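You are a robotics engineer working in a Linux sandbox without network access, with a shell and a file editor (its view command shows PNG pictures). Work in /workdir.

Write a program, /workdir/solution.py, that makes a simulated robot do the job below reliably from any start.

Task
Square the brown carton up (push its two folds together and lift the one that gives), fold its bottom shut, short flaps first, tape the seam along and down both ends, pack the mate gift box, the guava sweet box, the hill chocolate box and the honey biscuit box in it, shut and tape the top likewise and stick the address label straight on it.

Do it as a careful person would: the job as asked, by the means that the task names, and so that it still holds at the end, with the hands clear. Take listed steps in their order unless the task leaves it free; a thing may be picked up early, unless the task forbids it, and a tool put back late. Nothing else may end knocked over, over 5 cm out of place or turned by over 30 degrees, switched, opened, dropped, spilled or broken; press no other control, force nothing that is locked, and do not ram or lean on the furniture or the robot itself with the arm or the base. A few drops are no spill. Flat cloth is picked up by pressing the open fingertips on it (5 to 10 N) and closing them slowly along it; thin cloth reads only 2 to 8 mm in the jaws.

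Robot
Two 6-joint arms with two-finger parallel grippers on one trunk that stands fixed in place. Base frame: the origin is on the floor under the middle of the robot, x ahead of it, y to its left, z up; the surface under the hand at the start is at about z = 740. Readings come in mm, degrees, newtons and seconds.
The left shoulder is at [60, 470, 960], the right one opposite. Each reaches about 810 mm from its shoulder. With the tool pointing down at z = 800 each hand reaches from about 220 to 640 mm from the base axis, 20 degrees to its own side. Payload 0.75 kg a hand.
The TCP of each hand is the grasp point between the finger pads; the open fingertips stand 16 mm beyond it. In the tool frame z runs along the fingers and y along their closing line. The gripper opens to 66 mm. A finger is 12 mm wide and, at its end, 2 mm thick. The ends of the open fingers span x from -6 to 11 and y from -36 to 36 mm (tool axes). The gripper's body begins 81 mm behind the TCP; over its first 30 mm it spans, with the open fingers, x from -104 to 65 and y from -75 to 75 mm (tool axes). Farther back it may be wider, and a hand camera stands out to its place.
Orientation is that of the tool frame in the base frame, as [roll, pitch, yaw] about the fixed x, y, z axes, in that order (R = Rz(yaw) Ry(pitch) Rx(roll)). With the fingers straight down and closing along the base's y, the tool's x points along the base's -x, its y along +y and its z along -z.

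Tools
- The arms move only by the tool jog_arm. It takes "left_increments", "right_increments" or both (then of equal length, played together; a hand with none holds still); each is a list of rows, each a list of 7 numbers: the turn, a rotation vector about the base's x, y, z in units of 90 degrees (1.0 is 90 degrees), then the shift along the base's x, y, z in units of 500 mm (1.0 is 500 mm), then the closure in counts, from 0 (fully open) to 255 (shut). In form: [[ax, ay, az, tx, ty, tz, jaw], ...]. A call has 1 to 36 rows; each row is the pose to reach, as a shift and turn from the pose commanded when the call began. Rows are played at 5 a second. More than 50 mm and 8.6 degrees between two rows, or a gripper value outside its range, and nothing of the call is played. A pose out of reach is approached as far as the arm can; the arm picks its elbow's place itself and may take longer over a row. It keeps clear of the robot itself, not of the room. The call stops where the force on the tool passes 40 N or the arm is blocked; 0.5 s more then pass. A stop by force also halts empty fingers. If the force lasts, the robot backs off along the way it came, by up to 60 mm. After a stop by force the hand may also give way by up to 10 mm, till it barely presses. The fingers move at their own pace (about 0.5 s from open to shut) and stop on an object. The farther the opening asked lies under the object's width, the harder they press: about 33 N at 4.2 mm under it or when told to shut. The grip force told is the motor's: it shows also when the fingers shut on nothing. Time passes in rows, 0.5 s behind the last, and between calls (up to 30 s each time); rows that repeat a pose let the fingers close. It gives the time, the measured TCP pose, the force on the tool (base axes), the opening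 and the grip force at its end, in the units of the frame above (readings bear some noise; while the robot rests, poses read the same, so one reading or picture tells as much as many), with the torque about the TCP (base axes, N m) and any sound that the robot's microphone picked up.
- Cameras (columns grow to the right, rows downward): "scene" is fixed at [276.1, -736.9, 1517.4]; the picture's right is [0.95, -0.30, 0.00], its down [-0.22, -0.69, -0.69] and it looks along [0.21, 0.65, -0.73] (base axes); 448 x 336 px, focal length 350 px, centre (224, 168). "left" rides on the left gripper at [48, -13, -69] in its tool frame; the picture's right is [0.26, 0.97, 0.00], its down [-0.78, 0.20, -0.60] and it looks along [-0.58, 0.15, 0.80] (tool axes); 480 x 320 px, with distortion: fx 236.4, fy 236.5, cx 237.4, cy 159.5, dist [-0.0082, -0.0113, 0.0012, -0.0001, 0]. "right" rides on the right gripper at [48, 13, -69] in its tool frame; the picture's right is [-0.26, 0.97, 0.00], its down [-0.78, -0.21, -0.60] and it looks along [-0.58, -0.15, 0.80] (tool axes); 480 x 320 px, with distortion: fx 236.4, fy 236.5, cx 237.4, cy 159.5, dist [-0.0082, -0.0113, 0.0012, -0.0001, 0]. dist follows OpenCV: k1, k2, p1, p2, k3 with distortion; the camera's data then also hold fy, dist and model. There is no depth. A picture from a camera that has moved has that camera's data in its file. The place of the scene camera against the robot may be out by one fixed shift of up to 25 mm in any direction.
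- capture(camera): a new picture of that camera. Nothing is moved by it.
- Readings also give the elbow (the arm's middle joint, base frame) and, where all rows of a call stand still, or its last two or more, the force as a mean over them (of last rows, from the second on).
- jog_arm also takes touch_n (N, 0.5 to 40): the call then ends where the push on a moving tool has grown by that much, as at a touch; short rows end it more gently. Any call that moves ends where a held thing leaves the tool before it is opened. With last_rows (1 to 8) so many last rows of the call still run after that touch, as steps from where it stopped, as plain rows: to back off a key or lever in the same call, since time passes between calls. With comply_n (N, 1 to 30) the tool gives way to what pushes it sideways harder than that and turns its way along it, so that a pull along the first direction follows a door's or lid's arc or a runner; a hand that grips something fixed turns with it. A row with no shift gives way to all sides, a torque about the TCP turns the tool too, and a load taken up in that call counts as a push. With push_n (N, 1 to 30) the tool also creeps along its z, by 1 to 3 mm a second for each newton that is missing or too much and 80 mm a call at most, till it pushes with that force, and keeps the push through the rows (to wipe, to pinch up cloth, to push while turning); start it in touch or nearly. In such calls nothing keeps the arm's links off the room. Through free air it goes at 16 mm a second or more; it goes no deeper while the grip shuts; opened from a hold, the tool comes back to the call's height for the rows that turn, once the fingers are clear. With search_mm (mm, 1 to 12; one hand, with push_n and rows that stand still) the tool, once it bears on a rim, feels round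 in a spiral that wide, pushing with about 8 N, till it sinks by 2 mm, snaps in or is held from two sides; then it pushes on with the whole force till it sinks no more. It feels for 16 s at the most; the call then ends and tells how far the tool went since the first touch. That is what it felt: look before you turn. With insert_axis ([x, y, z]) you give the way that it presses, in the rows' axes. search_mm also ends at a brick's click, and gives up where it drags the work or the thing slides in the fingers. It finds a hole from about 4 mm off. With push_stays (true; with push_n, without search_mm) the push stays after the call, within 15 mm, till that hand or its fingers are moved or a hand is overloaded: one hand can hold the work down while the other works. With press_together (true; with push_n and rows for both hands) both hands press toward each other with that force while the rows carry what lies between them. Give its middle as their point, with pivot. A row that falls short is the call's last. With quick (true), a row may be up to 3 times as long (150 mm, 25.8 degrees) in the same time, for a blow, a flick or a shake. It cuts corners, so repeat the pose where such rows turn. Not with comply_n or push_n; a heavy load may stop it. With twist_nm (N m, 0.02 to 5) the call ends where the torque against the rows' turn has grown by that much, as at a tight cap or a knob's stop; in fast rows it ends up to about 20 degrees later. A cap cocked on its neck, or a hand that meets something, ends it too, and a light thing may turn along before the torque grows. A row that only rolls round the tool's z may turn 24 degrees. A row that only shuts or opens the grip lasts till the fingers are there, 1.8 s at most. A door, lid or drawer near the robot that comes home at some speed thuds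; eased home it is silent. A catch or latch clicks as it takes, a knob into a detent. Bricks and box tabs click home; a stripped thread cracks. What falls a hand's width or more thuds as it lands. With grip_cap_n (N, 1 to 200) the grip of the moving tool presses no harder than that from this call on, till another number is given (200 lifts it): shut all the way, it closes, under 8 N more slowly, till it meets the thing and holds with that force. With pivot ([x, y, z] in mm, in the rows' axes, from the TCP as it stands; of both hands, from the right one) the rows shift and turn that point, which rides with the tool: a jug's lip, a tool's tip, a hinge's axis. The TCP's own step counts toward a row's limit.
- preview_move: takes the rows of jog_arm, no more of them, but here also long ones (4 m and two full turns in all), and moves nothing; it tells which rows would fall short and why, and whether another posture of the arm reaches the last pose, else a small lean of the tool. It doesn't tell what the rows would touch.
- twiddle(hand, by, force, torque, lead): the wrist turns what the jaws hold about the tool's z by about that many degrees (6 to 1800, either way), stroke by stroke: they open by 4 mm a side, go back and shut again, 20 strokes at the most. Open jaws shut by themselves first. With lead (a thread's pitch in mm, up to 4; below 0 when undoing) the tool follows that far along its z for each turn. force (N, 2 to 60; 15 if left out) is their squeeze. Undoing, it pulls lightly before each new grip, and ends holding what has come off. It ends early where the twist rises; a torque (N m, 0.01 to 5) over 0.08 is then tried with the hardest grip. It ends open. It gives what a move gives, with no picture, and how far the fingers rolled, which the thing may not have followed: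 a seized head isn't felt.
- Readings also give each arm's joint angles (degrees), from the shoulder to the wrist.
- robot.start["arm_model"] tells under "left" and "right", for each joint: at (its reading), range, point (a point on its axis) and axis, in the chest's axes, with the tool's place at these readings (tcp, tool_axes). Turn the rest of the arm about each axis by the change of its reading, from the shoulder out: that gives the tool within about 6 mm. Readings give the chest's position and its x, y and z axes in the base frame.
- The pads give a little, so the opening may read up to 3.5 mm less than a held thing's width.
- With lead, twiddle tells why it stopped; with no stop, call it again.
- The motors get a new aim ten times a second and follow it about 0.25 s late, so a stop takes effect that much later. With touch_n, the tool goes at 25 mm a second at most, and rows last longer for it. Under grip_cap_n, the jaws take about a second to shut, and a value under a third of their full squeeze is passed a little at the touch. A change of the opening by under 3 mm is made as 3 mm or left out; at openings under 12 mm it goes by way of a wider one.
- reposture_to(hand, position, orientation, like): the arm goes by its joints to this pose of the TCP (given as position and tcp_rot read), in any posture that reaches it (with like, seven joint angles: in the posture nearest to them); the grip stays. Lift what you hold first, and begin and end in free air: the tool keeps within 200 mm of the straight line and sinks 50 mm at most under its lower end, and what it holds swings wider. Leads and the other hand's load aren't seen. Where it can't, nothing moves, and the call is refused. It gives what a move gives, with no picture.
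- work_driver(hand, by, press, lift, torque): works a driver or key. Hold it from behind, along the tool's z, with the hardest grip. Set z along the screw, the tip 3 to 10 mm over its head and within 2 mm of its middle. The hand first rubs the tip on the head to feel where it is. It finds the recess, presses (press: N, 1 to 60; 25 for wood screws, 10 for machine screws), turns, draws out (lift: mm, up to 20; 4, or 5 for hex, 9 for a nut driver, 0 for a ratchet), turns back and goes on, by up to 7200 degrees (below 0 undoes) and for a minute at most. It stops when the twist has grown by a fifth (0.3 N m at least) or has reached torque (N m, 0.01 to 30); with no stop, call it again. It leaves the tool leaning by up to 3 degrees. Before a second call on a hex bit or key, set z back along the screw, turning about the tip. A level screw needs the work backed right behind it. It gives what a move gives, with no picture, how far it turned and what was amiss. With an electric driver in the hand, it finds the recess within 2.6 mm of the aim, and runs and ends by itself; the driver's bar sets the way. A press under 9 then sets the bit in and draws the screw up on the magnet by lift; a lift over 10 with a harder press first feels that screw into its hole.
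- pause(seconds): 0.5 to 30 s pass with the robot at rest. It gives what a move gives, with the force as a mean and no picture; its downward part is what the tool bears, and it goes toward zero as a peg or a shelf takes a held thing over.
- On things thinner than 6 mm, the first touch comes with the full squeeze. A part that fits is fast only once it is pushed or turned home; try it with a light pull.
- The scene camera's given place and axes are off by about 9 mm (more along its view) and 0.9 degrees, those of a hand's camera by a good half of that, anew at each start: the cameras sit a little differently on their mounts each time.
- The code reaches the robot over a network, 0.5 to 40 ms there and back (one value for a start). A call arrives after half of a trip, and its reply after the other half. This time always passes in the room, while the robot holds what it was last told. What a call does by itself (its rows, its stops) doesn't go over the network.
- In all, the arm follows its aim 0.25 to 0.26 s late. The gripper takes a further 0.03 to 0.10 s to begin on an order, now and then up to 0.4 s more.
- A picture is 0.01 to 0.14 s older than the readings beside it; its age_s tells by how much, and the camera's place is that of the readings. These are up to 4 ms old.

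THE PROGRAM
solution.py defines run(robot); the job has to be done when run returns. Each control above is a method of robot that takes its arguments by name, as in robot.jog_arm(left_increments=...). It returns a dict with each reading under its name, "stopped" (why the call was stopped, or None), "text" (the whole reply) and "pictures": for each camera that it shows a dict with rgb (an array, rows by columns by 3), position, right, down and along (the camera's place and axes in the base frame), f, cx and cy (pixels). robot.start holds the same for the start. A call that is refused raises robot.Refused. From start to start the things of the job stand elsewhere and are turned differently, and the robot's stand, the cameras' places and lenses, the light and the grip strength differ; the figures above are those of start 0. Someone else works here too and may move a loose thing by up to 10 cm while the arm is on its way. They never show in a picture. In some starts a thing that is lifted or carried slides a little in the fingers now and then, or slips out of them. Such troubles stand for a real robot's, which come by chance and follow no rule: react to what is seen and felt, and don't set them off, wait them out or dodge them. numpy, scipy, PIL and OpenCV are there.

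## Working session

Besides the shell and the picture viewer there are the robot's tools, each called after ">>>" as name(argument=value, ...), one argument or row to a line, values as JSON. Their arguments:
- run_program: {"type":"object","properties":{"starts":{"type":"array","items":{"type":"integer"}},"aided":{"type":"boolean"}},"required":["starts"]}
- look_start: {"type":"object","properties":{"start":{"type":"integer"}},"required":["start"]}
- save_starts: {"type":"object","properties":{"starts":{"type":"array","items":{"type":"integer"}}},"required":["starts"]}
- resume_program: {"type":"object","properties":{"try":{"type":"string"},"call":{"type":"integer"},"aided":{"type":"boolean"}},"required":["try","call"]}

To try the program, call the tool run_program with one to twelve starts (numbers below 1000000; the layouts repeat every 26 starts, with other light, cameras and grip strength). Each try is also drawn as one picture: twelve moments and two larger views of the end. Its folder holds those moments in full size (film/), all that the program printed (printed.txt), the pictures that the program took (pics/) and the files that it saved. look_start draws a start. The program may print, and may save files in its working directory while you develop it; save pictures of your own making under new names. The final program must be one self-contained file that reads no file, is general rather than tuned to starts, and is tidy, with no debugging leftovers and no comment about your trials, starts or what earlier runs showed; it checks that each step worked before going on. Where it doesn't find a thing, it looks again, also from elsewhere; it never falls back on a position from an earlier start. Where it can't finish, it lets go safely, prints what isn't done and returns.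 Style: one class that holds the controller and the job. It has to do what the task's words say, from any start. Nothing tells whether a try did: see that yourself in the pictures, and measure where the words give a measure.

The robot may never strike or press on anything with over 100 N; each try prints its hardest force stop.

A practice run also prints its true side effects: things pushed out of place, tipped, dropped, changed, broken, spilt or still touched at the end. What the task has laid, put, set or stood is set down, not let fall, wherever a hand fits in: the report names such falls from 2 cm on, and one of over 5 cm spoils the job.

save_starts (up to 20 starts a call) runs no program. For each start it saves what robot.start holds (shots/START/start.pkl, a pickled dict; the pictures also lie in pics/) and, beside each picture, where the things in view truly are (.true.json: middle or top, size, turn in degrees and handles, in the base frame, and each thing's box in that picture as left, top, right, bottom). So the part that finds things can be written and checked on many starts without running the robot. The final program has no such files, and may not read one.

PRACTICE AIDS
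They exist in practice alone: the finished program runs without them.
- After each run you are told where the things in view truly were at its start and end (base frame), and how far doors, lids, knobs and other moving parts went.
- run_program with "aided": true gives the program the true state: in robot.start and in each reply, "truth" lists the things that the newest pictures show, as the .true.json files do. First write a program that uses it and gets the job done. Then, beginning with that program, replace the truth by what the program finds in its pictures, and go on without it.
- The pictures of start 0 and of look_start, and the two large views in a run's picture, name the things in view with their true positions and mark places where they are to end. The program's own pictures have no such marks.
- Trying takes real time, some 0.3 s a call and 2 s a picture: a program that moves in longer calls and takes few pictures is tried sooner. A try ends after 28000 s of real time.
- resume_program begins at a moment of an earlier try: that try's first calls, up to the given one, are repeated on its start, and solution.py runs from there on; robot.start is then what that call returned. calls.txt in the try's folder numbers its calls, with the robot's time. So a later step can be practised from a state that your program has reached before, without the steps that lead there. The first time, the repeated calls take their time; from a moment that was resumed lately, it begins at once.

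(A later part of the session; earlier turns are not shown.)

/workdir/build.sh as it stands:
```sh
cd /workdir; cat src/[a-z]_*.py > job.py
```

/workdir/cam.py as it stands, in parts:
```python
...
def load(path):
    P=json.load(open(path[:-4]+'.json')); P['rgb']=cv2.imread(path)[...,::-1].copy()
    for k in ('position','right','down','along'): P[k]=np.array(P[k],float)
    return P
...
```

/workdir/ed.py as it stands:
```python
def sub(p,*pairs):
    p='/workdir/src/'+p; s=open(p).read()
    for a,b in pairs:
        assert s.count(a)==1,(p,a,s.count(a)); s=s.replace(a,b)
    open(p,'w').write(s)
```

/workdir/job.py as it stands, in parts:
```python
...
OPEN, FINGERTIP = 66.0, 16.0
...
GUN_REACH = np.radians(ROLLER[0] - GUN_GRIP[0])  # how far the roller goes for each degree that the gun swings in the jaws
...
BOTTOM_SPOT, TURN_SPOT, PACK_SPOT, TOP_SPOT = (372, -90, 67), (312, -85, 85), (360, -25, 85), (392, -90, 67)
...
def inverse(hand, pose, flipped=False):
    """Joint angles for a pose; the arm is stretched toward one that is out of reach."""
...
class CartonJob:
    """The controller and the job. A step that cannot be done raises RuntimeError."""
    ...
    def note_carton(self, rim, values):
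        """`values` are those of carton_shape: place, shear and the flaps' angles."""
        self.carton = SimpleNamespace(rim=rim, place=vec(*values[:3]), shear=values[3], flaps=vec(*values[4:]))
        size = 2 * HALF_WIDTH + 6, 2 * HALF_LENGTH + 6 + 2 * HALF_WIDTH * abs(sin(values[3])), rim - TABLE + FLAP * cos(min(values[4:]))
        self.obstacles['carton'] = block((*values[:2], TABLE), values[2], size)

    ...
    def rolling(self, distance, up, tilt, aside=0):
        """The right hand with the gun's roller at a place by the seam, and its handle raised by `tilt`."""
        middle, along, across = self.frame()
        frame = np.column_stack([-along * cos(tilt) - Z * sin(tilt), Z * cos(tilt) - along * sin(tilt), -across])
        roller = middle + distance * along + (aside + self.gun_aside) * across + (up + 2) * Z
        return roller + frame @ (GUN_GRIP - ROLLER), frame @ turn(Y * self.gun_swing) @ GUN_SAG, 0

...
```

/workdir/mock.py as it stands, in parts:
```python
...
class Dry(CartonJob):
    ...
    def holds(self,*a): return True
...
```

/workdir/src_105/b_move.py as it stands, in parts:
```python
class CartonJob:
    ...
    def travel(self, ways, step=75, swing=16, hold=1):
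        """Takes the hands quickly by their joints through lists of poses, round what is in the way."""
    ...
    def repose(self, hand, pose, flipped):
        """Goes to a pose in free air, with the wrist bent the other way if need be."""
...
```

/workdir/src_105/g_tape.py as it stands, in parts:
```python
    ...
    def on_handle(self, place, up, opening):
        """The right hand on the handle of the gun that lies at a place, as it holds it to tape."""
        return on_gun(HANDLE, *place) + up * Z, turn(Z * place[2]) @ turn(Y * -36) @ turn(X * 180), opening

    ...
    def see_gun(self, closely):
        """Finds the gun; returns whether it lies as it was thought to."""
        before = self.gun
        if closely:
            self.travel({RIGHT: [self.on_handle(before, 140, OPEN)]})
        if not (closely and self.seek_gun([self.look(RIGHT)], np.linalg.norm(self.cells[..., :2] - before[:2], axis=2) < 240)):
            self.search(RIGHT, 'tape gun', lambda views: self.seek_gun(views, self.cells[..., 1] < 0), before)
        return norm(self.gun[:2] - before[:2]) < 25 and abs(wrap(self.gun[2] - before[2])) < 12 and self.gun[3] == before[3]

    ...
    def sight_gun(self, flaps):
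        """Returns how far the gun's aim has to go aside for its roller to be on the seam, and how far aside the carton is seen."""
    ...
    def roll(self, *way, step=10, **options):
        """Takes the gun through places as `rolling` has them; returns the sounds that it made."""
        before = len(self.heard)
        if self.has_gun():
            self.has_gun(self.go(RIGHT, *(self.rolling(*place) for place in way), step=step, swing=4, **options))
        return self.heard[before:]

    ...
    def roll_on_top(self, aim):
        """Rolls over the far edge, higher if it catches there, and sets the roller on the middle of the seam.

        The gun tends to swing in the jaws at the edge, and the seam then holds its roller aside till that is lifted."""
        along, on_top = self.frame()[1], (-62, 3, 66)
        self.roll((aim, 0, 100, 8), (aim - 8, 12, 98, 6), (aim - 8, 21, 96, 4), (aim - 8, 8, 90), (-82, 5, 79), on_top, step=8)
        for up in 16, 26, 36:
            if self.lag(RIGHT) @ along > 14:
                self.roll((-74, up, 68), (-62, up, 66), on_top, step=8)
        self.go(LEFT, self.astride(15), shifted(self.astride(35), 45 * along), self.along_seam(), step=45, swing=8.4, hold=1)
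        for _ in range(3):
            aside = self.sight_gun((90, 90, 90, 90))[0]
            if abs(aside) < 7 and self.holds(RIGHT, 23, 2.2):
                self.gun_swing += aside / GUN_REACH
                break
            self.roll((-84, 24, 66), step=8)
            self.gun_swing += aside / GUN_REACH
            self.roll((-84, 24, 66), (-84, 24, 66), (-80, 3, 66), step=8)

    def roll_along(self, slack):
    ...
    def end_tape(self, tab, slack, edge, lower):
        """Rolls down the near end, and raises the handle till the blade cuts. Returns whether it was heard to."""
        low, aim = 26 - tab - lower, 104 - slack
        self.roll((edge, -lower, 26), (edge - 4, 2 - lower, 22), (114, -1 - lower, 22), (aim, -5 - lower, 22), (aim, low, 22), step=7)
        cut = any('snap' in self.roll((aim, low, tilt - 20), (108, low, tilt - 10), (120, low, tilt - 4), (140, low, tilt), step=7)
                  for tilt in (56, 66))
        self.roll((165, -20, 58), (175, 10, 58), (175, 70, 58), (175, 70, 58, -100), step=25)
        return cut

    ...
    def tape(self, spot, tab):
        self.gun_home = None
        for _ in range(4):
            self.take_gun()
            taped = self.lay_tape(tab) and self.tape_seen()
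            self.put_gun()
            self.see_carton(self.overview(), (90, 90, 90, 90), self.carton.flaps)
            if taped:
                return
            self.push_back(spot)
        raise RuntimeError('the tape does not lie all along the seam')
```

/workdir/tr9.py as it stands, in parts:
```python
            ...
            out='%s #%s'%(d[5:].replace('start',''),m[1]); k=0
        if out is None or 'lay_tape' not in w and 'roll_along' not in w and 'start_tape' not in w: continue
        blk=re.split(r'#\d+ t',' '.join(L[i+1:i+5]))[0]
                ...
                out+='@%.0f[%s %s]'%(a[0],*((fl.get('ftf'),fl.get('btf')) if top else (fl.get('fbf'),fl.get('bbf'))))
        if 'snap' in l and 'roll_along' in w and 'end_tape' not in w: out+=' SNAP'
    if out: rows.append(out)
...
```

```bash
cd /workdir; cat src/e_open.py src/f_flaps.py
```

```text
    # Opening the carton

    def overview(self):
        self.travel({h: [self.resting(h)] for h in HANDS})
        views = [self.look(h) for h in HANDS]
        self.see_boxes(views[:1])
        return views

    def find_card(self, views, shape, guesses, strides, spread):
        """Fits a model of the carton; looks again from higher up if the views do not bear it out."""
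        for rise in (0, 50, 95):
            if rise:
                self.travel({h: [shifted(self.resting(h), vec(-.3, -SIDE[h] * .5, 1) * rise)] for h in HANDS})
                views = [self.look(h) for h in HANDS]
            best = None, .5
            for guess, share in itertools.product(guesses, (1, 0)):
                start = self.cover(views, lambda v: shape(*v), guess, np.multiply(strides, share))
                values, _, agree = self.fit(views, lambda v: [('card', shape(*v))], start, spread, (10, 6, 4) if share else (24, 14, 8, 4))
                best = max(best, (values, agree), key=lambda fit: fit[1])
                if agree > .7:
                    break
            if best[0] is not None:
                return best[0]
        raise RuntimeError('the carton is not to be seen as it should be')

    def see_flat(self, views):
        """Finds the carton that lies flat or, after a try that failed, ajar."""
        if self.ajar:
            *place, self.ajar = self.find_card(views, tube_shape, [(*self.flat, self.ajar)], (8, 8, 2, 4), (30, 30, 10, 10))
        else:
            *place, _ = self.find_card(views, flat_shape, [(*self.flat, 0)], (8, 8, 2, 0), (30, 30, 10, 10))
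        self.flat = vec(*place)

    def see_tube(self, views, guesses):
        self.tube = self.find_card(views, tube_shape, guesses, (8, 8, 2, 4), (30, 30, 10, 20))
        corners = tube_shape(*self.tube).reshape(-1, 3)
        self.obstacles['carton'] = block((*corners.mean(0)[:2], TABLE), self.tube[2],
                                         (np.ptp(corners @ heading(self.tube[2])), 275, np.ptp(corners[:, 2])))

    def at_fold(self, hand, point, yaw, opening=OPEN, lean=17):
        """A hand that leans away from the flat carton, with its lower fingertip at a point."""
        out = heading(yaw) * SIDE[hand]
        return tips_at(point, leaning(-heading(yaw + 90), (out, lean)), opening, -SIDE[hand])

    def at_folds(self, x, y, yaw, heights=(TABLE, TABLE)):
        """Both hands with a fingertip just outside a fold."""
        return {LEFT: self.at_fold(LEFT, vec(x, y, heights[0]) - 14 * heading(yaw), yaw, 0, 42),
                RIGHT: self.at_fold(RIGHT, vec(x, y, heights[1]) + 424 * heading(yaw), yaw)}

    def flat_cost(self, x, y, yaw):
        """How ill a place of the flat carton suits the work on it."""
        fold, u, w = vec(x, y, TABLE + 5), heading(yaw), heading(yaw + 90)
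        rim = np.array([fold + u * a + w * b + Z * max(z, -a) for a in range(-75, 421, 25) for b in range(-138, 139, 46) for z in (0, 70)])
        blocks = self.blocks('table', 'carton', *BOXES)
        gaps = [clearance(rim, blocks) - 14] + [clearance(self.body(*hand), blocks) - 8 for hand in self.at_folds(x, y, yaw).items()]
        gaps += [x - 355, 435 - x, y + 112, 3 * (8 - abs(yaw + 90))]
        return (abs(x - 395) + abs(y + 10) + abs(yaw + 90)) / 10 - 4 * sum(min(0, gap) for gap in gaps)

    def flat_spot(self, yaw):
        return vec(*min(itertools.product(range(360, 500, 7), range(-105, 56, 10), [yaw]), key=lambda s: self.flat_cost(*s)))

    def on_flat(self, hand, place, distance, lean):
        """Shut fingers on the flat carton, at a distance from its left fold, leaning toward their shoulder."""
        point = vec(*place[:2], TABLE + 12) + heading(place[2]) * distance
        return tips_at(point, leaning(-X, (unit((SHOULDER[hand] - point) * (1, 1, 0)), lean)), 0)

    def drag_flat(self, holds, spot):
        """Slides the flat carton with a press that goes by each arm's reach, as it is stiffer near its shoulder."""
        def pose(hand, share, shift):
            return shifted(self.on_flat(hand, self.flat + (spot - self.flat) * share, *holds[hand]), shift)

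        rise = 60 + 2 * HALF_WIDTH * sin(self.ajar)
        self.travel({LEFT: [self.resting(LEFT)]} | {h: [pose(h, 0, rise * Z)] for h in holds})
        self.move({h: [pose(h, 0, 5 * Z)] for h in holds}, step=20, hold=1)
        self.feel_down(holds)
        press = {h: vec(-6, 0, self.tips(h)[2] - TABLE - 12 - norm((self.tips(h) - SHOULDER[h])[:2]) / 68) for h in holds}
        self.move({h: [pose(h, k, press[h]) for k in (0, .35, .7, 1.06)] for h in holds}, step=18, swing=4, hold=1)
        self.move({h: [shifted(self.pose(h), rise * Z, 0)] for h in holds})
        self.flat = spot

    def place_flat(self):
        """Brings the flat carton to where both hands reach its folds freely; only two hands can turn it."""
        for attempt in range(8):
            self.see_flat(self.overview())
            spot = self.flat_spot(-90)
            lean = next((a for a in range(10, 45, 3) if all(leeway(LEFT, shifted(self.on_flat(LEFT, place, 45, a), up * Z)) > 3
                                                            for place in (self.flat, spot) for up in (0, 70))), None)
            spot = spot if lean else self.flat_spot(self.flat[2])
            in_place = (self.flat_cost(*self.flat) < self.flat_cost(*spot) + 12 + 6 * attempt
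                        or norm((spot - self.flat) * (1, 1, 3)) < 14 + 4 * attempt)
            self.keep_free = self.body(LEFT, self.at_folds(*(self.flat if in_place else spot))[LEFT])
            if self.make_room():
                continue
            if in_place:
                return
            self.drag_flat({LEFT: (45, lean), RIGHT: (245, 10)} if lean else {RIGHT: (205, 0)}, spot)

    def pinch_folds(self, lift):
        """Sets a fingertip of each hand against a fold. Returns the carton's right foot, or None if that fails.

        The folds only give if they are pushed on the line between the two sheets, `lift` over the table."""
        def poses(*heights):
            return {h: [self.at_folds(*self.flat, z)[h] for z in heights] for h in HANDS}

        self.travel(poses((TABLE + 75,) * 2))
        before = self.flat
        self.see_flat([self.look(h) for h in HANDS])
        u = heading(self.flat[2])
        if abs((self.flat - before)[:2] @ u[:2]) > 11 or norm(self.flat - before) > 35:
            return None
        self.move(poses((TABLE + 22,) * 2, (TABLE + 4,) * 2), step=18)
        self.feel_down(HANDS)
        floor = vec(*(self.tips(h, -SIDE[h])[2] for h in HANDS))
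        if floor.max() < TABLE + 20:
            self.move(poses(floor + (-4, lift)))
            self.settle([RIGHT], 1.5, 3)
            for push in (40, 10, 8, 8):
                self.go(RIGHT, shifted(self.goal[RIGHT], -push * u), step=10)
                if self.lag(RIGHT) @ -u > 12:
                    return vec(*self.tips(RIGHT, -1)[:2], floor[1] + 4) - 2 * HALF_WIDTH * u
        self.move({h: [shifted(self.pose(h), 70 * Z)] for h in HANDS})
        return None

    def on_wall(self, foot, *arc, opening=OPEN, on_top=False):
        """The right hand round the carton's right foot, through (angle, push, press, lean).

        Its outer fingertip follows the fold; with `on_top`, its inner one follows the upper wall."""
        u = heading(self.flat[2])
        foot = foot + on_top * (4 * Z - 46 * u)
        return [tips_at(foot + 2 * HALF_WIDTH * (u * cos(angle) + Z * sin(angle)) - push * u - press * Z,
                        leaning(np.cross(u, Z), (u, lean)), opening, 1 if on_top else -1) for angle, push, press, lean in arc]

    def swing_wall(self, foot, *arc, opening=OPEN, on_top=False, **options):
        return self.go(RIGHT, *self.on_wall(foot, *arc, opening=opening, on_top=on_top), **options)

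    def raise_fold(self, foot):
        """Lifts the right fold, pushes till it gives and takes the walls upright. Returns the right foot, or None."""
        u, stop, span = heading(self.flat[2]), self.tips(LEFT), norm(self.tips(RIGHT, -1) - self.tips(LEFT))
        self.swing_wall(foot, (2, 16, 0, 17), (9, 18, 0, 17), step=8)
        for push in (36, 48):
            stopped = self.swing_wall(foot, *((a, p, 0, 17) for a, p in ((9, push), (9, push), (10, push), (19, 30), (29, 22))), step=8, hold=1)
            if norm(self.tips(RIGHT, -1) - self.tips(LEFT)) < span - 7 and self.lag(RIGHT) @ -u > 5:
                self.swing_wall(foot, *((a, 10 - a / 10, 3, 17) for a in (36, 46, 56, 66, 76, 85)), opening=46, step=14)
                if norm(self.lag(RIGHT)) < 30:
                    return foot + ((self.tips(LEFT) - stop) @ u) * u
                break
            if stopped or self.lag(RIGHT) @ -u < 5:
                break
        self.swing_wall(foot, (28, -8, 0, 17), (2, -26, 0, 17), (2, -40, -80, 17), step=20)
        self.go(LEFT, shifted(self.goal[LEFT], 70 * Z - 30 * u))
        return None

    def raise_again(self):
        """Takes the walls of a carton that stands ajar upright, against the left hand. Returns the right foot."""
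        u = heading(self.flat[2])
        foot = vec(*self.flat[:2], TABLE + 3) + 2 * HALF_LENGTH * u
        over, down = (self.at_folds(*self.flat, (z, z))[LEFT] for z in (TABLE + 75, TABLE + 6))
        self.travel({LEFT: [over], RIGHT: self.on_wall(foot, (self.ajar, -24, -60, 17))})
        self.move({LEFT: [down], RIGHT: self.on_wall(foot, (self.ajar, -24, 10, 17))}, step=18)
        self.feel_down([LEFT])
        foot += ((self.tips(LEFT) - foot) @ u + 2 * HALF_LENGTH + 3) * u
        self.swing_wall(foot, *((a, 4, 10, 17) for a in np.linspace(self.ajar, 85, 7)), step=12)
        self.swing_wall(foot, (85, 4, 10, 17), opening=46)
        return foot

    def bend_walls(self, foot):
        """Takes the upright walls well over, as they spring back.

        First the inner fingertip holds the upper wall, so that the outer one can get behind the right wall.
        Its press also keeps the carton from sliding once the left hand has made way."""
        u = heading(self.flat[2])
        self.swing_wall(foot, (86, 2, 5, 8), (87, 2, 12, 1), (88, 2, 17, -6), opening=46, on_top=True, step=10, hold=1)
        press = 17 + np.clip(13 + self.lag(RIGHT)[2], -5, 7)
        self.swing_wall(foot, (89, 2, press, -4), (91, 2, press, 6), (94, 2, press, 18), on_top=True, step=10)
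        self.go(LEFT, shifted(self.goal[LEFT], 60 * Z - 45 * u), shifted(self.goal[LEFT], 190 * Z - 150 * u), step=40)
        self.swing_wall(foot, *((a, 4, press - up, 18) for a, up in ((101, 0), (110, 3), (119, 6), (127, 8), (135, 9), (135, 9))), on_top=True, step=15)
        self.obstacles['carton'] = block((*(foot - 90 * u)[:2], TABLE), self.flat[2], (320, 275, 172))
        self.swing_wall(foot, *((a, 0, press - up, 18) for a, up in ((122, 13), (108, 15), (94, 17), (80, 21), (68, 39), (68, 99))), on_top=True, step=20)

    def square_up(self):
        for lift in (10, 8, 12, 10, 7, 10):
            self.place_flat()
            foot = self.raise_again() if self.ajar else self.pinch_folds(lift)
            foot = foot if foot is None or self.ajar else self.raise_fold(foot)
            if foot is None:
                continue
            self.bend_walls(foot)
            left_foot = foot - 2 * HALF_LENGTH * heading(self.flat[2])
            self.see_tube(self.overview(), [(*left_foot[:2], self.flat[2], angle) for angle in (70, 35, 3)])
            if self.tube[3] > 55:
                return
            del self.obstacles['carton']
            self.flat, self.ajar = self.tube[:3], self.tube[3] * (self.tube[3] > 10)
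        raise RuntimeError('the carton does not open')

    def hanging(self, hinge, yaw, tip, opening=0):
        """The right hand on the long flap by which the opened carton is tipped upright."""
        axis, side, out = (turn(Z * yaw) @ turn(Y * tip)).T
        way = axis * cos(20) + side * sin(20)
        return hinge - 64 * axis - 10 * side, axes(way, np.cross(way, out)), opening

    def stand_up(self):
        """Takes the opened carton by its upper bottom flap and stands it bottom up."""
        for _ in range(3):
            x, y, yaw, angle = self.tube
            u, yaw = heading(yaw), yaw + 90
            wall = 2 * HALF_WIDTH * (u * cos(angle) + Z * sin(angle))
            hinge = vec(x, y, TABLE + 3) + HALF_LENGTH * u + wall - WALL / 2 * heading(yaw)
            self.travel({RIGHT: [backed(self.hanging(hinge + up * Z, yaw, 12, OPEN), 52) for up in (110, -12)]}, step=60)
            self.go(RIGHT, self.hanging(hinge - 6 * Z, yaw, 7, OPEN), step=20)
            self.go(RIGHT, self.hanging(hinge - 2 * Z, yaw, 4), hold=4)
            if self.holds(RIGHT, 4, 2.2):
                break
            self.go(RIGHT, *(backed(self.hanging(hinge + up * Z, yaw, 12, OPEN), 52) for up in (-12, 110)))
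            self.see_tube(self.overview(), [self.tube])
        else:
            raise RuntimeError('the flap is not to be gripped')
        to_middle = HALF_WIDTH * vec(-sin(angle), cos(angle), 0)
        start, end = vec(440, -135, 990) + to_middle, vec(*BOTTOM_SPOT[:2], 975)
        way = [self.hanging(vec(x, hinge[1] + (-135 - hinge[1]) * tip / 90, z), yaw * (1 - tip / 90), tip)
               for x, z, tip in ((hinge[0] - 5, 960, 10), (365, 1000, 35), (400, 1000, 65), (440, 990, 90))]
        for share in np.linspace(.125, 1, 8):
            yaw = (BOTTOM_SPOT[2] - 180) * share
            way.append(self.hanging(start + (end - start) * share - turn(Z * yaw) @ to_middle, yaw, 90))
        self.go(RIGHT, *way, shifted(way[-1], -30 * Z), step=24, swing=7.5, hold=3)
        self.settle([RIGHT], tries=1)
        self.go(RIGHT, shifted(way[-1], -51 * Z), step=8, hold=1)
        self.grip([RIGHT], 40)
        self.go(RIGHT, backed(self.goal[RIGHT], 70))
        self.note_carton(TABLE + 2 * FLAP + WALL - 86, (*BOTTOM_SPOT, angle - 90, 0, 0, 0, 0))
        self.see_carton(self.overview())

    # The flaps

    def note_carton(self, rim, values):
        """`values` are those of carton_shape: place, shear and the flaps' angles."""
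        self.carton = SimpleNamespace(rim=rim, place=vec(*values[:3]), shear=values[3], flaps=vec(*values[4:]))
        size = 2 * HALF_WIDTH + 6, 2 * HALF_LENGTH + 6 + 2 * HALF_WIDTH * abs(sin(values[3])), rim - TABLE + FLAP * cos(min(values[4:]))
        self.obstacles['carton'] = block((*values[:2], TABLE), values[2], size)

    def see_carton(self, views, *flaps):
        """Finds the standing carton, with its flaps near one of the given sets of angles, or as they were."""
        c = self.carton
        guesses = [(*c.place, c.shear, *angles) for angles in flaps or [c.flaps]]
        self.note_carton(c.rim, self.find_card(views, lambda *v: carton_shape(c.rim, *v), guesses,
                                               (8, 8, 2, 0, 0, 0, 0, 0), (30, 30, 10, 8, 8, 8, 8, 8)))

    def frame(self, place=None):
        """The middle of the carton's rim, and its axes along and across."""
        x, y, yaw = self.carton.place if place is None else place
        return vec(x, y, self.carton.rim), heading(yaw + 90), heading(yaw)

    def spot_near(self, spot):
        """A place for the standing carton, drawn back from `spot` as far as the label's feeder demands."""
        def cost(place):
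            points = np.array([turn(Z * place[2]) @ vec(a, b, 0) for a in np.linspace(-89, 89, 9) for b in np.linspace(-124, 124, 11)])
            gap = clearance(points + (*place[:2], TABLE + LABEL_HEIGHT), self.blocks('table', 'carton', *BOXES))
            return norm(place - spot) + 4 * max(0, 18 - gap)

        return min((vec(*spot) - (x, y, 0) for x in (0, 7, 14, 21) for y in (0, 10, 20)), key=cost)

    def push_back(self, spot):
        """If the standing carton has been shoved aside or turned, both hands bring it back in line with a spot."""
        c, along = self.carton, heading(spot[2] + 90)
        end, height = spot + along * ((c.place - spot) @ along), c.rim - 19
        if norm((end - c.place) * (1, 1, 2.5)) > 22:
            self.travel(self.at_walls((c.place, height + 40, 0, 32), gap=45))
            self.move(self.at_walls((c.place, height, 0, 32), gap=16), step=25)
            self.move(self.at_walls((c.place, height, 0, 32), (end, height, 0, 32), squeeze=2), step=12, swing=4, hold=1)
            self.move(self.at_walls((end, height, 0, 32), (end, height + 60, 0, 34), gap=45))
            self.note_carton(c.rim, (*end, c.shear, *c.flaps))
            self.see_carton(self.overview())

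    def on_flap(self, hinge, out, angle, radius, tool, opening):
        """The outer fingertip on a flap that is folded in by an angle."""
        point = hinge + radius * (Z * cos(angle) - out * sin(angle)) + 2 * (out * cos(angle) + Z * sin(angle))
        return tips_at(point, tool, opening, np.sign(tool[:, 1] @ out))

    def on_short_flap(self, hand, angle, opening, place=None, shear=0, lean=17, radius=None):
        """The left hand works the near short flap and the right hand the far one."""
        middle, along, across = self.frame(place)
        end, across = -SIDE[hand], turn(Z * shear) @ across
        out = end * np.cross(Z, across)
        tool = leaning(end * across, (end * across, lean - min(angle, 84) / 12), (out, min(angle / 2, 45)))
        hinge = middle + end * HALF_LENGTH * along - 4 * Z - 12 * across
        return self.on_flap(hinge, out, angle, radius or 66 - min(angle, 100) / 10, tool, opening)

    def fold_short_flaps(self, spot):
        """Squares the carton by its short flaps and folds them in; the hands stay on them."""
        for _ in range(3):
            c = self.carton
            pinch = {h: next(p for p in (self.on_short_flap(h, 0, 4, None, c.shear, lean) for lean in range(17, 42, 3))
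                             if leeway(h, backed(p, 45)) > 3) for h in HANDS}
            self.travel({h: [backed(pinch[h], 48, OPEN)] for h in HANDS})
            self.move({h: [shifted(pinch[h], 0, OPEN)] for h in HANDS}, step=20)
            self.grip(HANDS, 0)
            if all(self.holds(h, 4, 2.2) for h in HANDS):
                break
            self.move({h: [shifted(pinch[h], 0, OPEN), backed(pinch[h], 48, OPEN)] for h in HANDS})
            self.see_carton(self.overview())
        else:
            raise RuntimeError('the short flaps are not to be gripped')
        self.move({h: [shifted(self.on_short_flap(h, 0, 4, c.place + (spot - c.place) * k, c.shear + (2 - c.shear) * k), 0, 0)
                       for k in (.25, .5, .75, 1)] for h in HANDS}, step=15, swing=4, hold=1)
        self.note_carton(c.rim, (*spot, 0, 0, 0, 0, 0))
        self.wipe_short_flaps(0)
        self.carton.place += self.frame()[1] * c.shear / 4  # it creeps as the flaps take its shear out

    def wipe_short_flaps(self, start):
        wipe = (8, 12), (16, 18), (24, 24), (34, 30), (46, 36), (60, 40), (75, 36), (90, 28), (100, 20)
        if not self.follow({h: [self.on_short_flap(h, *w) for w in wipe if w[0] > start] for h in HANDS}):
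            raise RuntimeError('the short flaps do not fold')

    def wedged(self, distance, up, lean, opening):
        """The right hand over the seam, by its far fingertip."""
        middle, along, across = self.frame()
        tool = leaning(-across, (-across, 13), (-along, lean))
        return tips_at(middle + distance * along + up * Z, tool, opening, np.sign(tool[:, 1] @ -along))

    def on_long_flap(self, hand, *way):
        """The side of the shut fingers on a long flap's edge, through (angle, press).

        A push on the flap's face would slide the carton. The left hand works the back flap."""
        middle, along, across = self.frame()
        out, (distance, slant), poses = -SIDE[hand] * across, {LEFT: (95, 27), RIGHT: (-10, 0)}[hand], []
        for angle, press in way:
            angle = max(angle, self.carton.flaps[2 + HANDS.index(hand)])
            tool = leaning(out, (out, np.interp(angle, (20, 90), (83, 55))), (along, slant))
            edge = middle + distance * along + (HALF_WIDTH + 1 - FLAP * sin(angle)) * out + FLAP * cos(angle) * Z
            poses.append((edge - press * Z - tool @ vec(12, 0, 1), tool, 0))
        return poses

    def trap_short_flaps(self):
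        """Holds both short flaps down with the outsides of the right fingers until the back flap lies over them.

        Returns False if the back flap meets a short one that has sprung up, or if the fingers slip off its edge."""
        self.drop_lead(*HANDS)
        wedge = (-62, -14, 38, 20), (-48, -16, 26, 24), (-34, -21, 16, 40), (-28, -27, 7, OPEN)
        self.move({LEFT: [self.on_short_flap(LEFT, 104, 0, radius=r) for r in (50, 46, 46, 46)],
                   RIGHT: [self.wedged(*a) for a in wedge]}, step=12)
        self.settle([RIGHT], tries=1)
        self.go(LEFT, shifted(self.on_short_flap(LEFT, 80, 0, radius=46), 40 * Z + 25 * self.frame()[1]),
                *self.on_long_flap(LEFT, (50, -75), (0, -22)), swing=8)
        for way in ((0, 22), (15, 22), (30, 20), (45, 17)), ((57, 15),):
            if self.go(LEFT, *self.on_long_flap(LEFT, *way), step=10) or self.lag(LEFT)[2] < -34 or self.lag(LEFT) @ self.frame()[2] < -8:
                self.move({LEFT: self.on_long_flap(LEFT, (30, -40)), RIGHT: [self.wedged(-20, 110, 0, 20)]}, step=20)
                return False
        self.go(RIGHT, self.wedged(-20, -27, 3, 40), self.wedged(-10, 70, 0, 20), *self.on_long_flap(RIGHT, (45, -70), (0, -22)), swing=8)
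        return True

    def fold_long_flaps(self, spot):
        """Creases each long flap flat; they spring half way back, and keep the short ones down."""
        begin = (0, -10), (0, 5), (0, 22), (10, 22), (20, 22), (30, 20), (45, 17)
        finish = (70, 14), (82, 14), (92, 18), (92, 18), (72, 0), (52, -8), (45, -45)
        standing = HANDS
        for attempt in range(4):
            if len(standing) == 2 and attempt:
                self.travel({h: [shifted(self.on_short_flap(h, 30, 24, lean=24), 32 * Z)] for h in HANDS})
                self.wipe_short_flaps(20)
            if len(standing) == 1:
                hand, = standing
                self.travel({hand: self.on_long_flap(hand, (0, -45))})
                self.go(hand, *self.on_long_flap(hand, *begin, (57, 15), *finish), step=12)
            elif self.trap_short_flaps():
                self.move({LEFT: self.on_long_flap(LEFT, *finish), RIGHT: self.on_long_flap(RIGHT, *begin)}, step=12)
                self.go(RIGHT, *self.on_long_flap(RIGHT, (57, 15), *finish), step=12)
            self.carton.shear = 0
            self.see_carton(self.overview(), (88, 88, 50, 50), (55, 55, 0, 0), (88, 88, 50, 0), (88, 88, 0, 50))
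            self.push_back(spot)
            standing = [hand for hand, angle in zip(HANDS, self.carton.flaps[2:]) if angle < 30]
            if not standing:
                return
        raise RuntimeError('the long flaps do not fold')
```

```bash
cd /workdir; cat src/h_pack.py src/i_label.py
```

```text
    # Turning the carton over and packing it

    def at_walls(self, *way, gap=0, squeeze=0):
        """Both hands' fingertips at the long walls, through (place, height, roll, lean)."""
        ways = {h: [] for h in HANDS}
        for hand, ((x, y, yaw), z, roll, lean) in itertools.product(HANDS, way):
            out, up = -SIDE[hand] * heading(yaw), turn(heading(yaw) * roll) @ Z
            point = vec(x, y, z) + (HALF_WIDTH + 3 + 6 * abs(sin(lean)) + gap) * out
            ways[hand].append(pressing(hand, tips_at(point, axes(-out * cos(lean) - up * sin(lean), up), OPEN), -squeeze * out))
        return ways

    def carry(self, *way):
        """Squeezes the carton between both hands, takes it along a way and lets go.

        The fingertips only hold while they stand square to the walls."""
        self.move(self.at_walls(way[0], gap=16), step=25)
        self.move(self.at_walls(way[0], squeeze=3), step=12)
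        for stage in way:
            stop = self.move(self.at_walls(stage, squeeze=17), step=15, swing=7)
            if stop or norm(self.tips(LEFT) - self.tips(RIGHT)) < 2 * HALF_WIDTH - 15:
                raise RuntimeError('the carton has slipped')
        self.move(self.at_walls(way[-1], gap=16), step=12)

    def turn_over(self):
        """Rolls the carton onto its end and on onto its taped bottom."""
        if self.make_room():
            self.see_carton(self.overview())

        def spot(place, ahead):
            return place + vec(*heading(place[2] - 90)[:2], 0) * ahead

        start, end = self.carton.place, vec(*TURN_SPOT)
        turned = spot(vec(*start[:2], end[2]), -20)
        self.travel(self.at_walls((spot(start, -20), 945, 0, 30), gap=45))
        self.carry((spot(start, -20), 908, 0, 30), (turned, 908, 0, 30), (turned, 905, 0, 4), (spot(end, -20), 905, 0, 4))
        self.carry((spot(end, 20), 905, 0, 4), (spot(end, 20), 935, 0, 2), (spot(end, 45), 972, -30, 0),
                   (spot(end, 15), 968, -60, 0), (end, 930, -90, 0), (end, 882, -90, 0))
        place = self.spot_near(PACK_SPOT)
        start, end = spot(end, 54), spot(place, -14)
        landing = vec(end[0], *TURN_SPOT[1:])
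        self.carry((start, 884, -90, 0), (start, 915, -100, 0), (start, 925, -135, 0), (landing, 890, -180, -4),
                   (landing, 842, -180, -8), (landing, 822, -180, -20), (landing, 824, -180, -30), (end, 824, -180, -30))
        self.move(self.at_walls((end, 900, -180, -34), gap=70))
        self.note_carton(TABLE + WALL + 3, (*place, 0, 0, 0, 0, 0))
        self.see_carton(self.overview())

    def in_carton(self, name, end, height, tilt=0):
        """The left hand with a box whose underside is at a height over its stack's place."""
        middle, along, _ = self.frame()
        distance, lean, offset = STACKS[name]
        box = box_at(self.boxes[name].size, *(middle + distance * along)[:2], yaw_of(along), height)
        position, tool, _ = self.box_grip(box, 1, lean, offset)
        return position, turn(along * tilt) @ tool, 0

    def pack_box(self, name):
        """Tries to set a box on its stack in the carton; returns whether it lies there."""
        ends = self.packing_ends(name, self.boxes[name])
        if not ends:
            if not (self.park(name, False) or self.drag_box(name)):
                raise RuntimeError(f'the {name} is out of reach')
            return False
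        end = min(ends, key=lambda e: abs(wrap(yaw_of(heading(self.boxes[name].yaw) * e) - 175)))
        if not self.take_box(LEFT, name, end, *STACKS[name][1:]):
            return False
        height = TABLE + 7 + sum(self.boxes[n].size[2] for n in self.packed if STACKS[n] == STACKS[name])
        over = self.carton.rim + FLAP + 20
        tilt = next((a for a in (0, 6, 12) if leeway(LEFT, self.in_carton(name, 1, over, a)) > 4), 18)
        if not self.carried(LEFT, name, self.travel({LEFT: [raised(self.goal[LEFT]), self.in_carton(name, 1, over, tilt)]}, step=55, swing=14)):
            return False
        self.go(LEFT, self.in_carton(name, 1, over - 70, tilt / 2), self.in_carton(name, 1, over - 110), step=22)
        self.settle([LEFT])
        self.go(LEFT, self.in_carton(name, 1, height - 3), step=14, hold=1)
        if self.lag(LEFT)[2] < -20:
            raise RuntimeError(f'the {name} does not go into the carton')
        self.put_box(LEFT)
        self.go(LEFT, *(shifted(self.in_carton(name, 1, z, a), 0, OPEN) for z, a in ((over - 110, 0), (over - 70, tilt / 2), (over, tilt))))
        return True

    def pack(self):
        for name in BOXES:
            if not any(self.pack_box(name) for _ in range(6)):
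                raise RuntimeError(f'the {name} is not to be packed')
            self.packed.append(name)
        self.see_carton(self.overview())

    # The label

    def at_label(self, middle, yaw, slant, opening, back=0):
        """The left jaws on the free end of a level label, which they come at from the side by `slant`."""
        way = heading(yaw - slant)
        point = middle - 45 * heading(yaw) + 18 * heading(yaw + 90) - back * way
        return tips_at(point, axes(way * cos(20) - Z * sin(20), np.cross(way, Z)), opening)

    def on_top(self, distance, up, opening):
        """The right fingertips on the label."""
        middle, along, across = self.frame()
        return tips_at(middle + distance * along + 40 * across + (up + 2) * Z, leaning(-Z, (-across, 29)), opening)

    def take_label(self):
        """Peels the label off its feeder; returns the slant at which it is held."""
        self.search(LEFT, 'label', self.seek_label, vec(600, 100, TABLE) if self.label is None else self.label)
        middle, yaw = vec(*self.label[:2], TABLE + LABEL_HEIGHT), self.label[2]
        slant = next((a for a in (55, 62, 70, 78) if leeway(LEFT, self.at_label(middle, yaw, a, 0), True) > 6), 55)
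        self.repose(LEFT, self.at_label(middle + 60 * Z, yaw, slant, 32, 70), True)
        self.go(LEFT, self.at_label(middle, yaw, slant, 32, 45))
        self.settle([LEFT], 1.5)
        for _ in range(3):
            self.go(LEFT, self.at_label(middle, yaw, slant, 32), step=12)
            self.settle([LEFT], 1.5, 1)
            self.grip([LEFT], 0)
            if self.read(LEFT)[2] < 2.5:
                break
            self.grip([LEFT], 32)  # the jaws have caught the feeder's lip as well
            middle = middle - 4 * heading(yaw)
        self.go(LEFT, *(self.at_label(middle - back * heading(yaw) + up * Z, yaw, slant, 0)
                        for back, up in ((10, 20), (20, 50), (40, 90), (80, 160))), step=12)
        return slant

    def see_label(self, views, middle, yaw, droop):
        """How far the label's middle and yaw are from those given; None if it is not seen near them."""
        guess = vec(*(middle - LABEL[0] / 2 * heading(yaw)), yaw, droop)
        values, _, agree = self.fit(views, lambda v: [('white', label_shape(*v))], guess, (15, 15, 2, 10, 1 + droop / 5), (16, 10, 6, 4))
        shift = values[:3] + LABEL[0] / 2 * heading(values[3]) - middle
        return (shift * (1, 1, 0), values[3] - yaw) if agree > .35 else None

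    def stick_label(self):
        """Lays the label on the back flap, its hanging end first, and smooths it down by spreading the right fingers."""
        def over(distance, up, opening=0, back=0):
            return self.at_label(spot + distance * along + up * Z, yaw, slant, opening, back)

        middle, along, across = self.frame()
        spot, yaw = middle + 42 * across + 2 * Z, yaw_of(-along)
        for _ in range(3):
            slant = self.take_label()
            self.move({LEFT: [over(-12, 150), over(-12, 95)],
                       RIGHT: [self.resting(RIGHT), watching(RIGHT, middle - 110 * across + 330 * Z, spot + 60 * Z)]})
            self.settle([LEFT], 1.5)
            if miss := self.see_label([self.look(RIGHT)], spot - 12 * along + 95 * Z, yaw, 58):
                break
            self.go(LEFT, over(-12, 150, OPEN, 60))
        else:
            raise RuntimeError('the label does not come off its feeder')
        spot, yaw = spot - miss[0] * (norm(miss[0]) > 7), yaw - miss[1] * (abs(miss[1]) > 3)
        self.go(LEFT, over(-10, 45), over(0, 12), step=9)
        self.travel({RIGHT: [self.on_top(-24, 70, 4)]})
        self.go(RIGHT, self.on_top(-24, 20, 4), self.on_top(-24, -5, 4), step=14)
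        self.go(RIGHT, self.on_top(-24, -5, 60), hold=2)
        self.go(LEFT, over(0, 12, 14), over(0, 12, 14, 40), step=8)
        self.go(LEFT, over(0, 70, 14, 110))
        self.go(RIGHT, self.on_top(-24, 45, 60), hold=1)
        self.go(RIGHT, self.on_top(22, 45, 4), self.on_top(22, 20, 4), self.on_top(22, -5, 4), step=14, hold=1)
        self.go(RIGHT, self.on_top(22, -5, 60), hold=2)
        self.go(RIGHT, self.on_top(22, 80, 60))
        self.repose(LEFT, self.resting(LEFT), False)
        views = self.overview()
        self.see_carton(views)
        middle, along, across = self.frame()
        miss = self.see_label(views, middle + 42 * across + 2 * Z, yaw_of(-along), 0)
        if not miss or abs(miss[1]) > 8:
            raise RuntimeError('the label does not lie straight on the carton')
```

```bash
cd /workdir; cat > t_sw.py <<'E'
from job import *
import pickle,glob
np.set_printoptions(precision=0,suppress=True,linewidth=200)
class R: start=pickle.load(open(glob.glob('shots/0/start.pkl')[0],'rb'))
j=CartonJob(R)
for rim,spot in ((927,BOTTOM_SPOT),(844,TOP_SPOT),(844,(371,-110,67))):
  j.note_carton(rim,(*spot,0,90,90,90,90))
  for aside in (0,20):
   for sw in (-10,0,5,10,15):
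    j.gun_swing=sw; j.gun_aside=aside
    P=[(-84,24,66),(-62,3,66),(-30,1,60),(0,0,56),(40,-2,52),(65,-3,46),(90,-5,40),(112,-5,34),(150,-5,26),(104,-30,22),(108,-30,46),(140,-30,56),(140,-30,66),(175,70,58),(175,70,58,-100)]
    q=np.array([inverse(RIGHT,j.rolling(*p)) for p in P])
    print(rim,aside,sw,'q4',q[:,3],'q5',q[:,4])
E
python3 t_sw.py; grep -h "swing was" runs/105_start*/log.txt | awk '{print $4, $10}' | tr '\n' ';'
```

```text
927 0 -10 q4 [-14. -16. -28. -37. -44. -51. -57. -61. -66. -70. -52. -42. -31. -40. -41.] q5 [66. 63. 62. 65. 70. 75. 80. 86. 94. 89. 77. 75. 70. 94. 94.]
927 0 0 q4 [ -8. -12. -28. -39. -48. -57. -63. -67. -71. -76. -59. -49. -37. -43. -46.] q5 [52. 48. 48. 51. 56. 63. 69. 75. 84. 80. 65. 63. 56. 79. 83.]
927 0 5 q4 [ -4.  -9. -28. -41. -52. -61. -67. -71. -74. -80. -63. -53. -40. -45. -49.] q5 [45. 41. 40. 44. 50. 57. 64. 70. 79. 76. 60. 57. 50. 72. 77.]
927 0 10 q4 [  1.  -4. -28. -43. -56. -65. -71. -75. -78. -85. -68. -58. -45. -48. -52.] q5 [38. 34. 33. 36. 43. 51. 59. 65. 74. 72. 55. 51. 43. 66. 72.]
927 0 15 q4 [  9.   3. -27. -47. -61. -71. -77. -80. -83. -90. -75. -64. -51. -51. -55.] q5 [31. 27. 25. 29. 37. 45. 54. 61. 70. 68. 50. 46. 37. 59. 67.]
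927 20 -10 q4 [-14. -16. -28. -36. -43. -51. -56. -61. -66. -70. -52. -42. -31. -40. -41.] q5 [68. 64. 63. 66. 70. 75. 80. 85. 93. 89. 77. 75. 70. 95. 93.]
927 20 0 q4 [ -9. -12. -28. -39. -48. -56. -62. -67. -71. -76. -58. -48. -36. -42. -45.] q5 [53. 49. 48. 51. 56. 62. 68. 74. 83. 79. 65. 62. 57. 80. 81.]
927 20 5 q4 [ -5.  -9. -28. -40. -51. -60. -66. -71. -75. -80. -62. -52. -39. -44. -48.] q5 [45. 42. 41. 44. 50. 56. 63. 69. 78. 75. 59. 56. 50. 72. 76.]
927 20 10 q4 [ -0.  -5. -28. -43. -55. -65. -71. -75. -78. -85. -68. -57. -44. -47. -51.] q5 [38. 34. 33. 36. 43. 50. 58. 64. 73. 71. 54. 50. 43. 65. 70.]
927 20 15 q4 [  7.   1. -27. -47. -61. -70. -77. -80. -83. -90. -74. -64. -50. -50. -54.] q5 [31. 27. 25. 29. 37. 44. 52. 60. 69. 67. 49. 45. 37. 58. 65.]
844 0 -10 q4 [-15. -18. -32. -42. -49. -56. -60. -64. -67. -71. -56. -46. -35. -40. -42.] q5 [51. 48. 48. 51. 57. 64. 70. 77. 87. 83. 66. 62. 55. 78. 79.]
844 0 0 q4 [ -8. -13. -35. -49. -58. -65. -70. -72. -74. -80. -66. -56. -44. -46. -48.] q5 [36. 33. 33. 37. 45. 53. 61. 68. 78. 75. 56. 51. 43. 65. 69.]
844 0 5 q4 [ -3.  -9. -38. -54. -64. -72. -76. -78. -79. -85. -73. -63. -51. -49. -52.] q5 [29. 25. 26. 31. 39. 48. 56. 64. 74. 72. 52. 46. 37. 59. 64.]
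844 0 10 q4 [  7.  -0. -42. -63. -73. -80. -82. -84. -84. -91. -81. -71. -60. -54. -57.] q5 [23. 18. 18. 24. 34. 43. 52. 60. 70. 69. 48. 42. 31. 53. 60.]
844 0 15 q4 [ 23.  18. -53. -78. -85. -89. -91. -91. -90. -98. -90. -82. -73. -60. -62.] q5 [17. 12. 10. 18. 29. 39. 49. 57. 67. 67. 45. 38. 27. 47. 55.]
844 20 -10 q4 [-15. -18. -32. -41. -48. -55. -60. -63. -67. -72. -56. -46. -34. -39. -41.] q5 [52. 49. 49. 52. 58. 64. 70. 77. 86. 83. 66. 63. 56. 79. 79.]
844 20 0 q4 [ -9. -14. -35. -47. -57. -64. -69. -72. -74. -80. -66. -55. -43. -45. -48.] q5 [38. 34. 34. 38. 45. 52. 60. 67. 77. 75. 56. 51. 43. 65. 68.]
844 20 5 q4 [ -4. -10. -37. -53. -63. -71. -75. -77. -79. -86. -72. -62. -49. -48. -52.] q5 [30. 26. 27. 31. 39. 47. 56. 63. 73. 71. 51. 46. 37. 59. 63.]
844 20 10 q4 [  4.  -3. -41. -61. -72. -79. -82. -84. -84. -91. -80. -70. -58. -53. -56.] q5 [23. 19. 19. 25. 33. 43. 51. 59. 69. 68. 47. 41. 31. 53. 58.]
844 20 15 q4 [ 19.  13. -51. -76. -84. -88. -90. -91. -90. -98. -89. -81. -71. -59. -62.] q5 [17. 12. 11. 19. 29. 39. 48. 56. 66. 66. 44. 37. 26. 47. 53.]
844 0 -10 q4 [-15. -19. -34. -43. -50. -56. -60. -63. -65. -70. -56. -47. -36. -41. -42.] q5 [49. 46. 48. 52. 58. 65. 72. 79. 88. 85. 67. 63. 56. 79. 82.]
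844 0 0 q4 [ -9. -14. -38. -50. -59. -65. -69. -71. -73. -78. -66. -57. -46. -47. -49.] q5 [35. 32. 33. 38. 46. 55. 63. 70. 80. 77. 58. 53. 44. 67. 73.]
844 0 5 q4 [ -3. -10. -41. -56. -66. -72. -75. -77. -77. -83. -73. -64. -53. -51. -53.] q5 [28. 24. 26. 32. 41. 50. 59. 66. 76. 74. 54. 48. 38. 61. 68.]
844 0 10 q4 [  7.  -1. -46. -66. -74. -79. -82. -83. -82. -89. -80. -72. -62. -55. -57.] q5 [22. 17. 18. 26. 36. 46. 55. 63. 73. 72. 51. 44. 33. 56. 64.]
844 0 15 q4 [ 24.  19. -59. -80. -85. -89. -89. -89. -88. -95. -89. -81. -74. -61. -62.] q5 [16. 11. 11. 20. 32. 42. 52. 60. 70. 70. 48. 41. 29. 50. 60.]
844 20 -10 q4 [-16. -19. -33. -42. -49. -55. -60. -63. -66. -71. -56. -46. -35. -40. -42.] q5 [51. 48. 48. 52. 58. 65. 72. 78. 88. 84. 67. 63. 56. 79. 81.]
844 20 0 q4 [-10. -15. -37. -50. -58. -65. -69. -71. -73. -79. -66. -56. -45. -46. -48.] q5 [36. 33. 34. 39. 46. 54. 62. 69. 79. 77. 58. 53. 44. 67. 71.]
844 20 5 q4 [ -5. -11. -40. -56. -65. -71. -75. -77. -78. -84. -72. -63. -51. -50. -52.] q5 [29. 25. 26. 32. 41. 49. 58. 65. 75. 73. 53. 48. 38. 61. 66.]
844 20 10 q4 [  4.  -4. -46. -64. -73. -79. -82. -83. -83. -90. -80. -71. -61. -54. -57.] q5 [22. 18. 19. 26. 35. 45. 54. 62. 72. 71. 50. 43. 33. 55. 62.]
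844 20 15 q4 [ 20.  13. -58. -79. -85. -88. -89. -90. -88. -96. -89. -81. -73. -60. -62.] q5 [16. 11. 12. 20. 31. 41. 51. 59. 68. 68. 47. 40. 28. 49. 57.]
4 0.0;1 0.0;-4 0.3;4 0.0;17 0.0;27 5.0;27 12.9;0 0.0;15 0.0;6 4.3;3 0.0;8 0.0;5 2.5;-3 0.0;-4 0.0;-6 0.0;-2 0.0;-11 0.0;-11 0.0;5 -3.3;-13 0.0;1 0.0;-14 0.0;-8 0.0;2 -2.4;-10 0.0;-4 0.0;-5 0.0;-5 0.0;-10 0.0;-2 0.0;4 0.0;-4 0.0;2 0.0;-1 0.0;9 0.0;-4 0.0;7 0.0;-2 0.0;3 0.0;-6 0.0;1 0.0;-4 0.0;-12 0.0;-5 0.0;-6 0.0;5 0.0;-25 0.0;-17 0.0;4 -4.8;-11 0.0;-12 0.0;1 -3.5;-11 0.0;-3 0.0;-5 0.0;-9 0.0;-1 -2.6;-11 0.0;-7 0.0;3 0.0;-3 0.0;-0 0.0;-1 0.0;-11 0.0;-12 0.0;2 -3.4;-14 0.0;-5 0.0;
```

```bash
cd /workdir; PYTHONPATH=. python3 - <<'E'
from ed import sub
sub('g_tape.py',
("""            aside = self.sight_gun((90, 90, 90, 90))[0]
            if abs(aside) < 7 and self.holds(RIGHT, 23, 2.2):
                self.gun_swing += aside / GUN_REACH
                break
            self.roll((-84, 24, 66), step=8)
            self.gun_swing += aside / GUN_REACH
            self.roll((-84, 24, 66), (-84, 24, 66), (-80, 3, 66), step=8)
""","""            swing = np.clip(self.gun_swing + self.sight_gun((90, 90, 90, 90))[0] / GUN_REACH, -10, 10)
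            if abs(swing - self.gun_swing) < 2 and self.holds(RIGHT, 23, 2.2):
                self.gun_swing = swing
                break
            self.roll((-84, 35, 66), step=8)
            self.gun_swing = swing
            self.roll((-84, 35, 66), (-84, 35, 66), (-80, 3, 66), step=8)
"""),
("""        cut = any('snap' in self.roll((aim, low, tilt - 20), (108, low, tilt - 10), (120, low, tilt - 4), (140, low, tilt), step=7)
                  for tilt in (56, 66))
""","""        cut = any('snap' in self.roll((aim, up, tilt - 20), (108, up, tilt - 10), (120, up, tilt - 4), (140, up, tilt), step=7)
                  for tilt, up in ((56, low), (66, low), (66, low + 12), (70, low + 18)))
"""),
("""            self.travel({RIGHT: [self.on_handle(before, 140, OPEN)]})
""","""            self.repose(RIGHT, self.on_handle(before, 140, OPEN), False)
"""),
("""        self.gun_home = None
        for _ in range(4):""","""        self.gun_home = None
        for _ in range(5):"""))
E
sh build.sh; sed -i "s/if out is None or 'lay_tape' not in w and 'roll_along' not in w/if out is None or 'lay_tape' not in w and 'roll_on' not in w and 'roll_along' not in w/; s/if 'snap' in l and 'roll_along' in w and/if 'snap' in l and 'roll_' in w and/" tr9.py; python3 mock.py 0 | tail -3; cat vw.py
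```

```text
    [(315, 300, 90, True), (315, 165, 90, True), (405, 210, 90, True), (497, 194, -89, True)]
    flat [381. -15. -90.] 2
   t 494 calls 268 pics 55 findthi 9+1; makeroo 30+1; squareup 41+2; standup 19+0; foldfla 14+0; foldfla 25+1; tapebot 92+2; turnove 39+1; packbox 61+1; foldfla 13+0; foldfla 25+1; tapetop 91+2; stickon 36+0
import sys,cv2,numpy as np,glob
# usage: vw.py run cols scale name1 name2 ...   (names ending with ~ are turned by 180)
def main(run,cols,scale,names,out='view/a.png'):
    import os
    if os.path.exists(out): os.remove(out)
    R=glob.glob('/workdir/runs/%03d_%s'%(int(run.split('_')[0]),'start'+run.split('_')[1] if '_' in run else '*'))[0]+'/'
    fs=[]
    for n in names:
        fl=n.endswith('~'); n=n.rstrip('~')
        fs+=[(f,fl) for f in sorted(glob.glob(R+n+'.png'))]
    ims=[]
    for f,fl in fs:
        i=cv2.imread(f)
        if fl: i=np.ascontiguousarray(i[::-1,::-1])
        i=cv2.resize(i,None,fx=scale,fy=scale,interpolation=cv2.INTER_CUBIC if scale>1 else cv2.INTER_AREA)
        cv2.putText(i,f.split('/')[-1][:-4],(3,14),cv2.FONT_HERSHEY_SIMPLEX,0.5,(0,255,255),1); ims.append(i)
    h=max(i.shape[0] for i in ims); w=max(i.shape[1] for i in ims)
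    M=np.zeros(((len(ims)+cols-1)//cols*h,cols*w,3),np.uint8)
    for k,i in enumerate(ims):
        r,c=divmod(k,cols); M[r*h:r*h+i.shape[0],c*w:c*w+i.shape[1]]=i
    cv2.imwrite(out,M)
if __name__=='__main__': main(sys.argv[1],int(sys.argv[2]),float(sys.argv[3]),sys.argv[4:])
```

```bash
cd /workdir; python3 - <<'E'
import cv2,glob,numpy as np
ims=[]
for s in (29,30,32,33,34,38,42,45,47,49,52):
    for n in ('far60','far47'):
        f='runs/105_start%d/%s.png'%(s,n)
        im=cv2.imread(f)
        if im is None: continue
        im=cv2.rotate(im,cv2.ROTATE_180)[40:300,110:370]
        im=np.uint8(np.clip(im*(120/np.median(im)),0,255)); cv2.putText(im,'%d %s'%(s,n),(5,15),0,.5,(255,255,255),1); ims.append(im)
while len(ims)%6: ims.append(ims[0]*0)
cv2.imwrite('view/a.png',np.vstack([np.hstack(ims[i:i+6]) for i in range(0,len(ims),6)]))
E
```

```text
[ WARN:0@0.086] global loadsave.cpp:275 findDecoder imread_('runs/105_start45/far60.png'): can't open/read file: check file path/integrity
```

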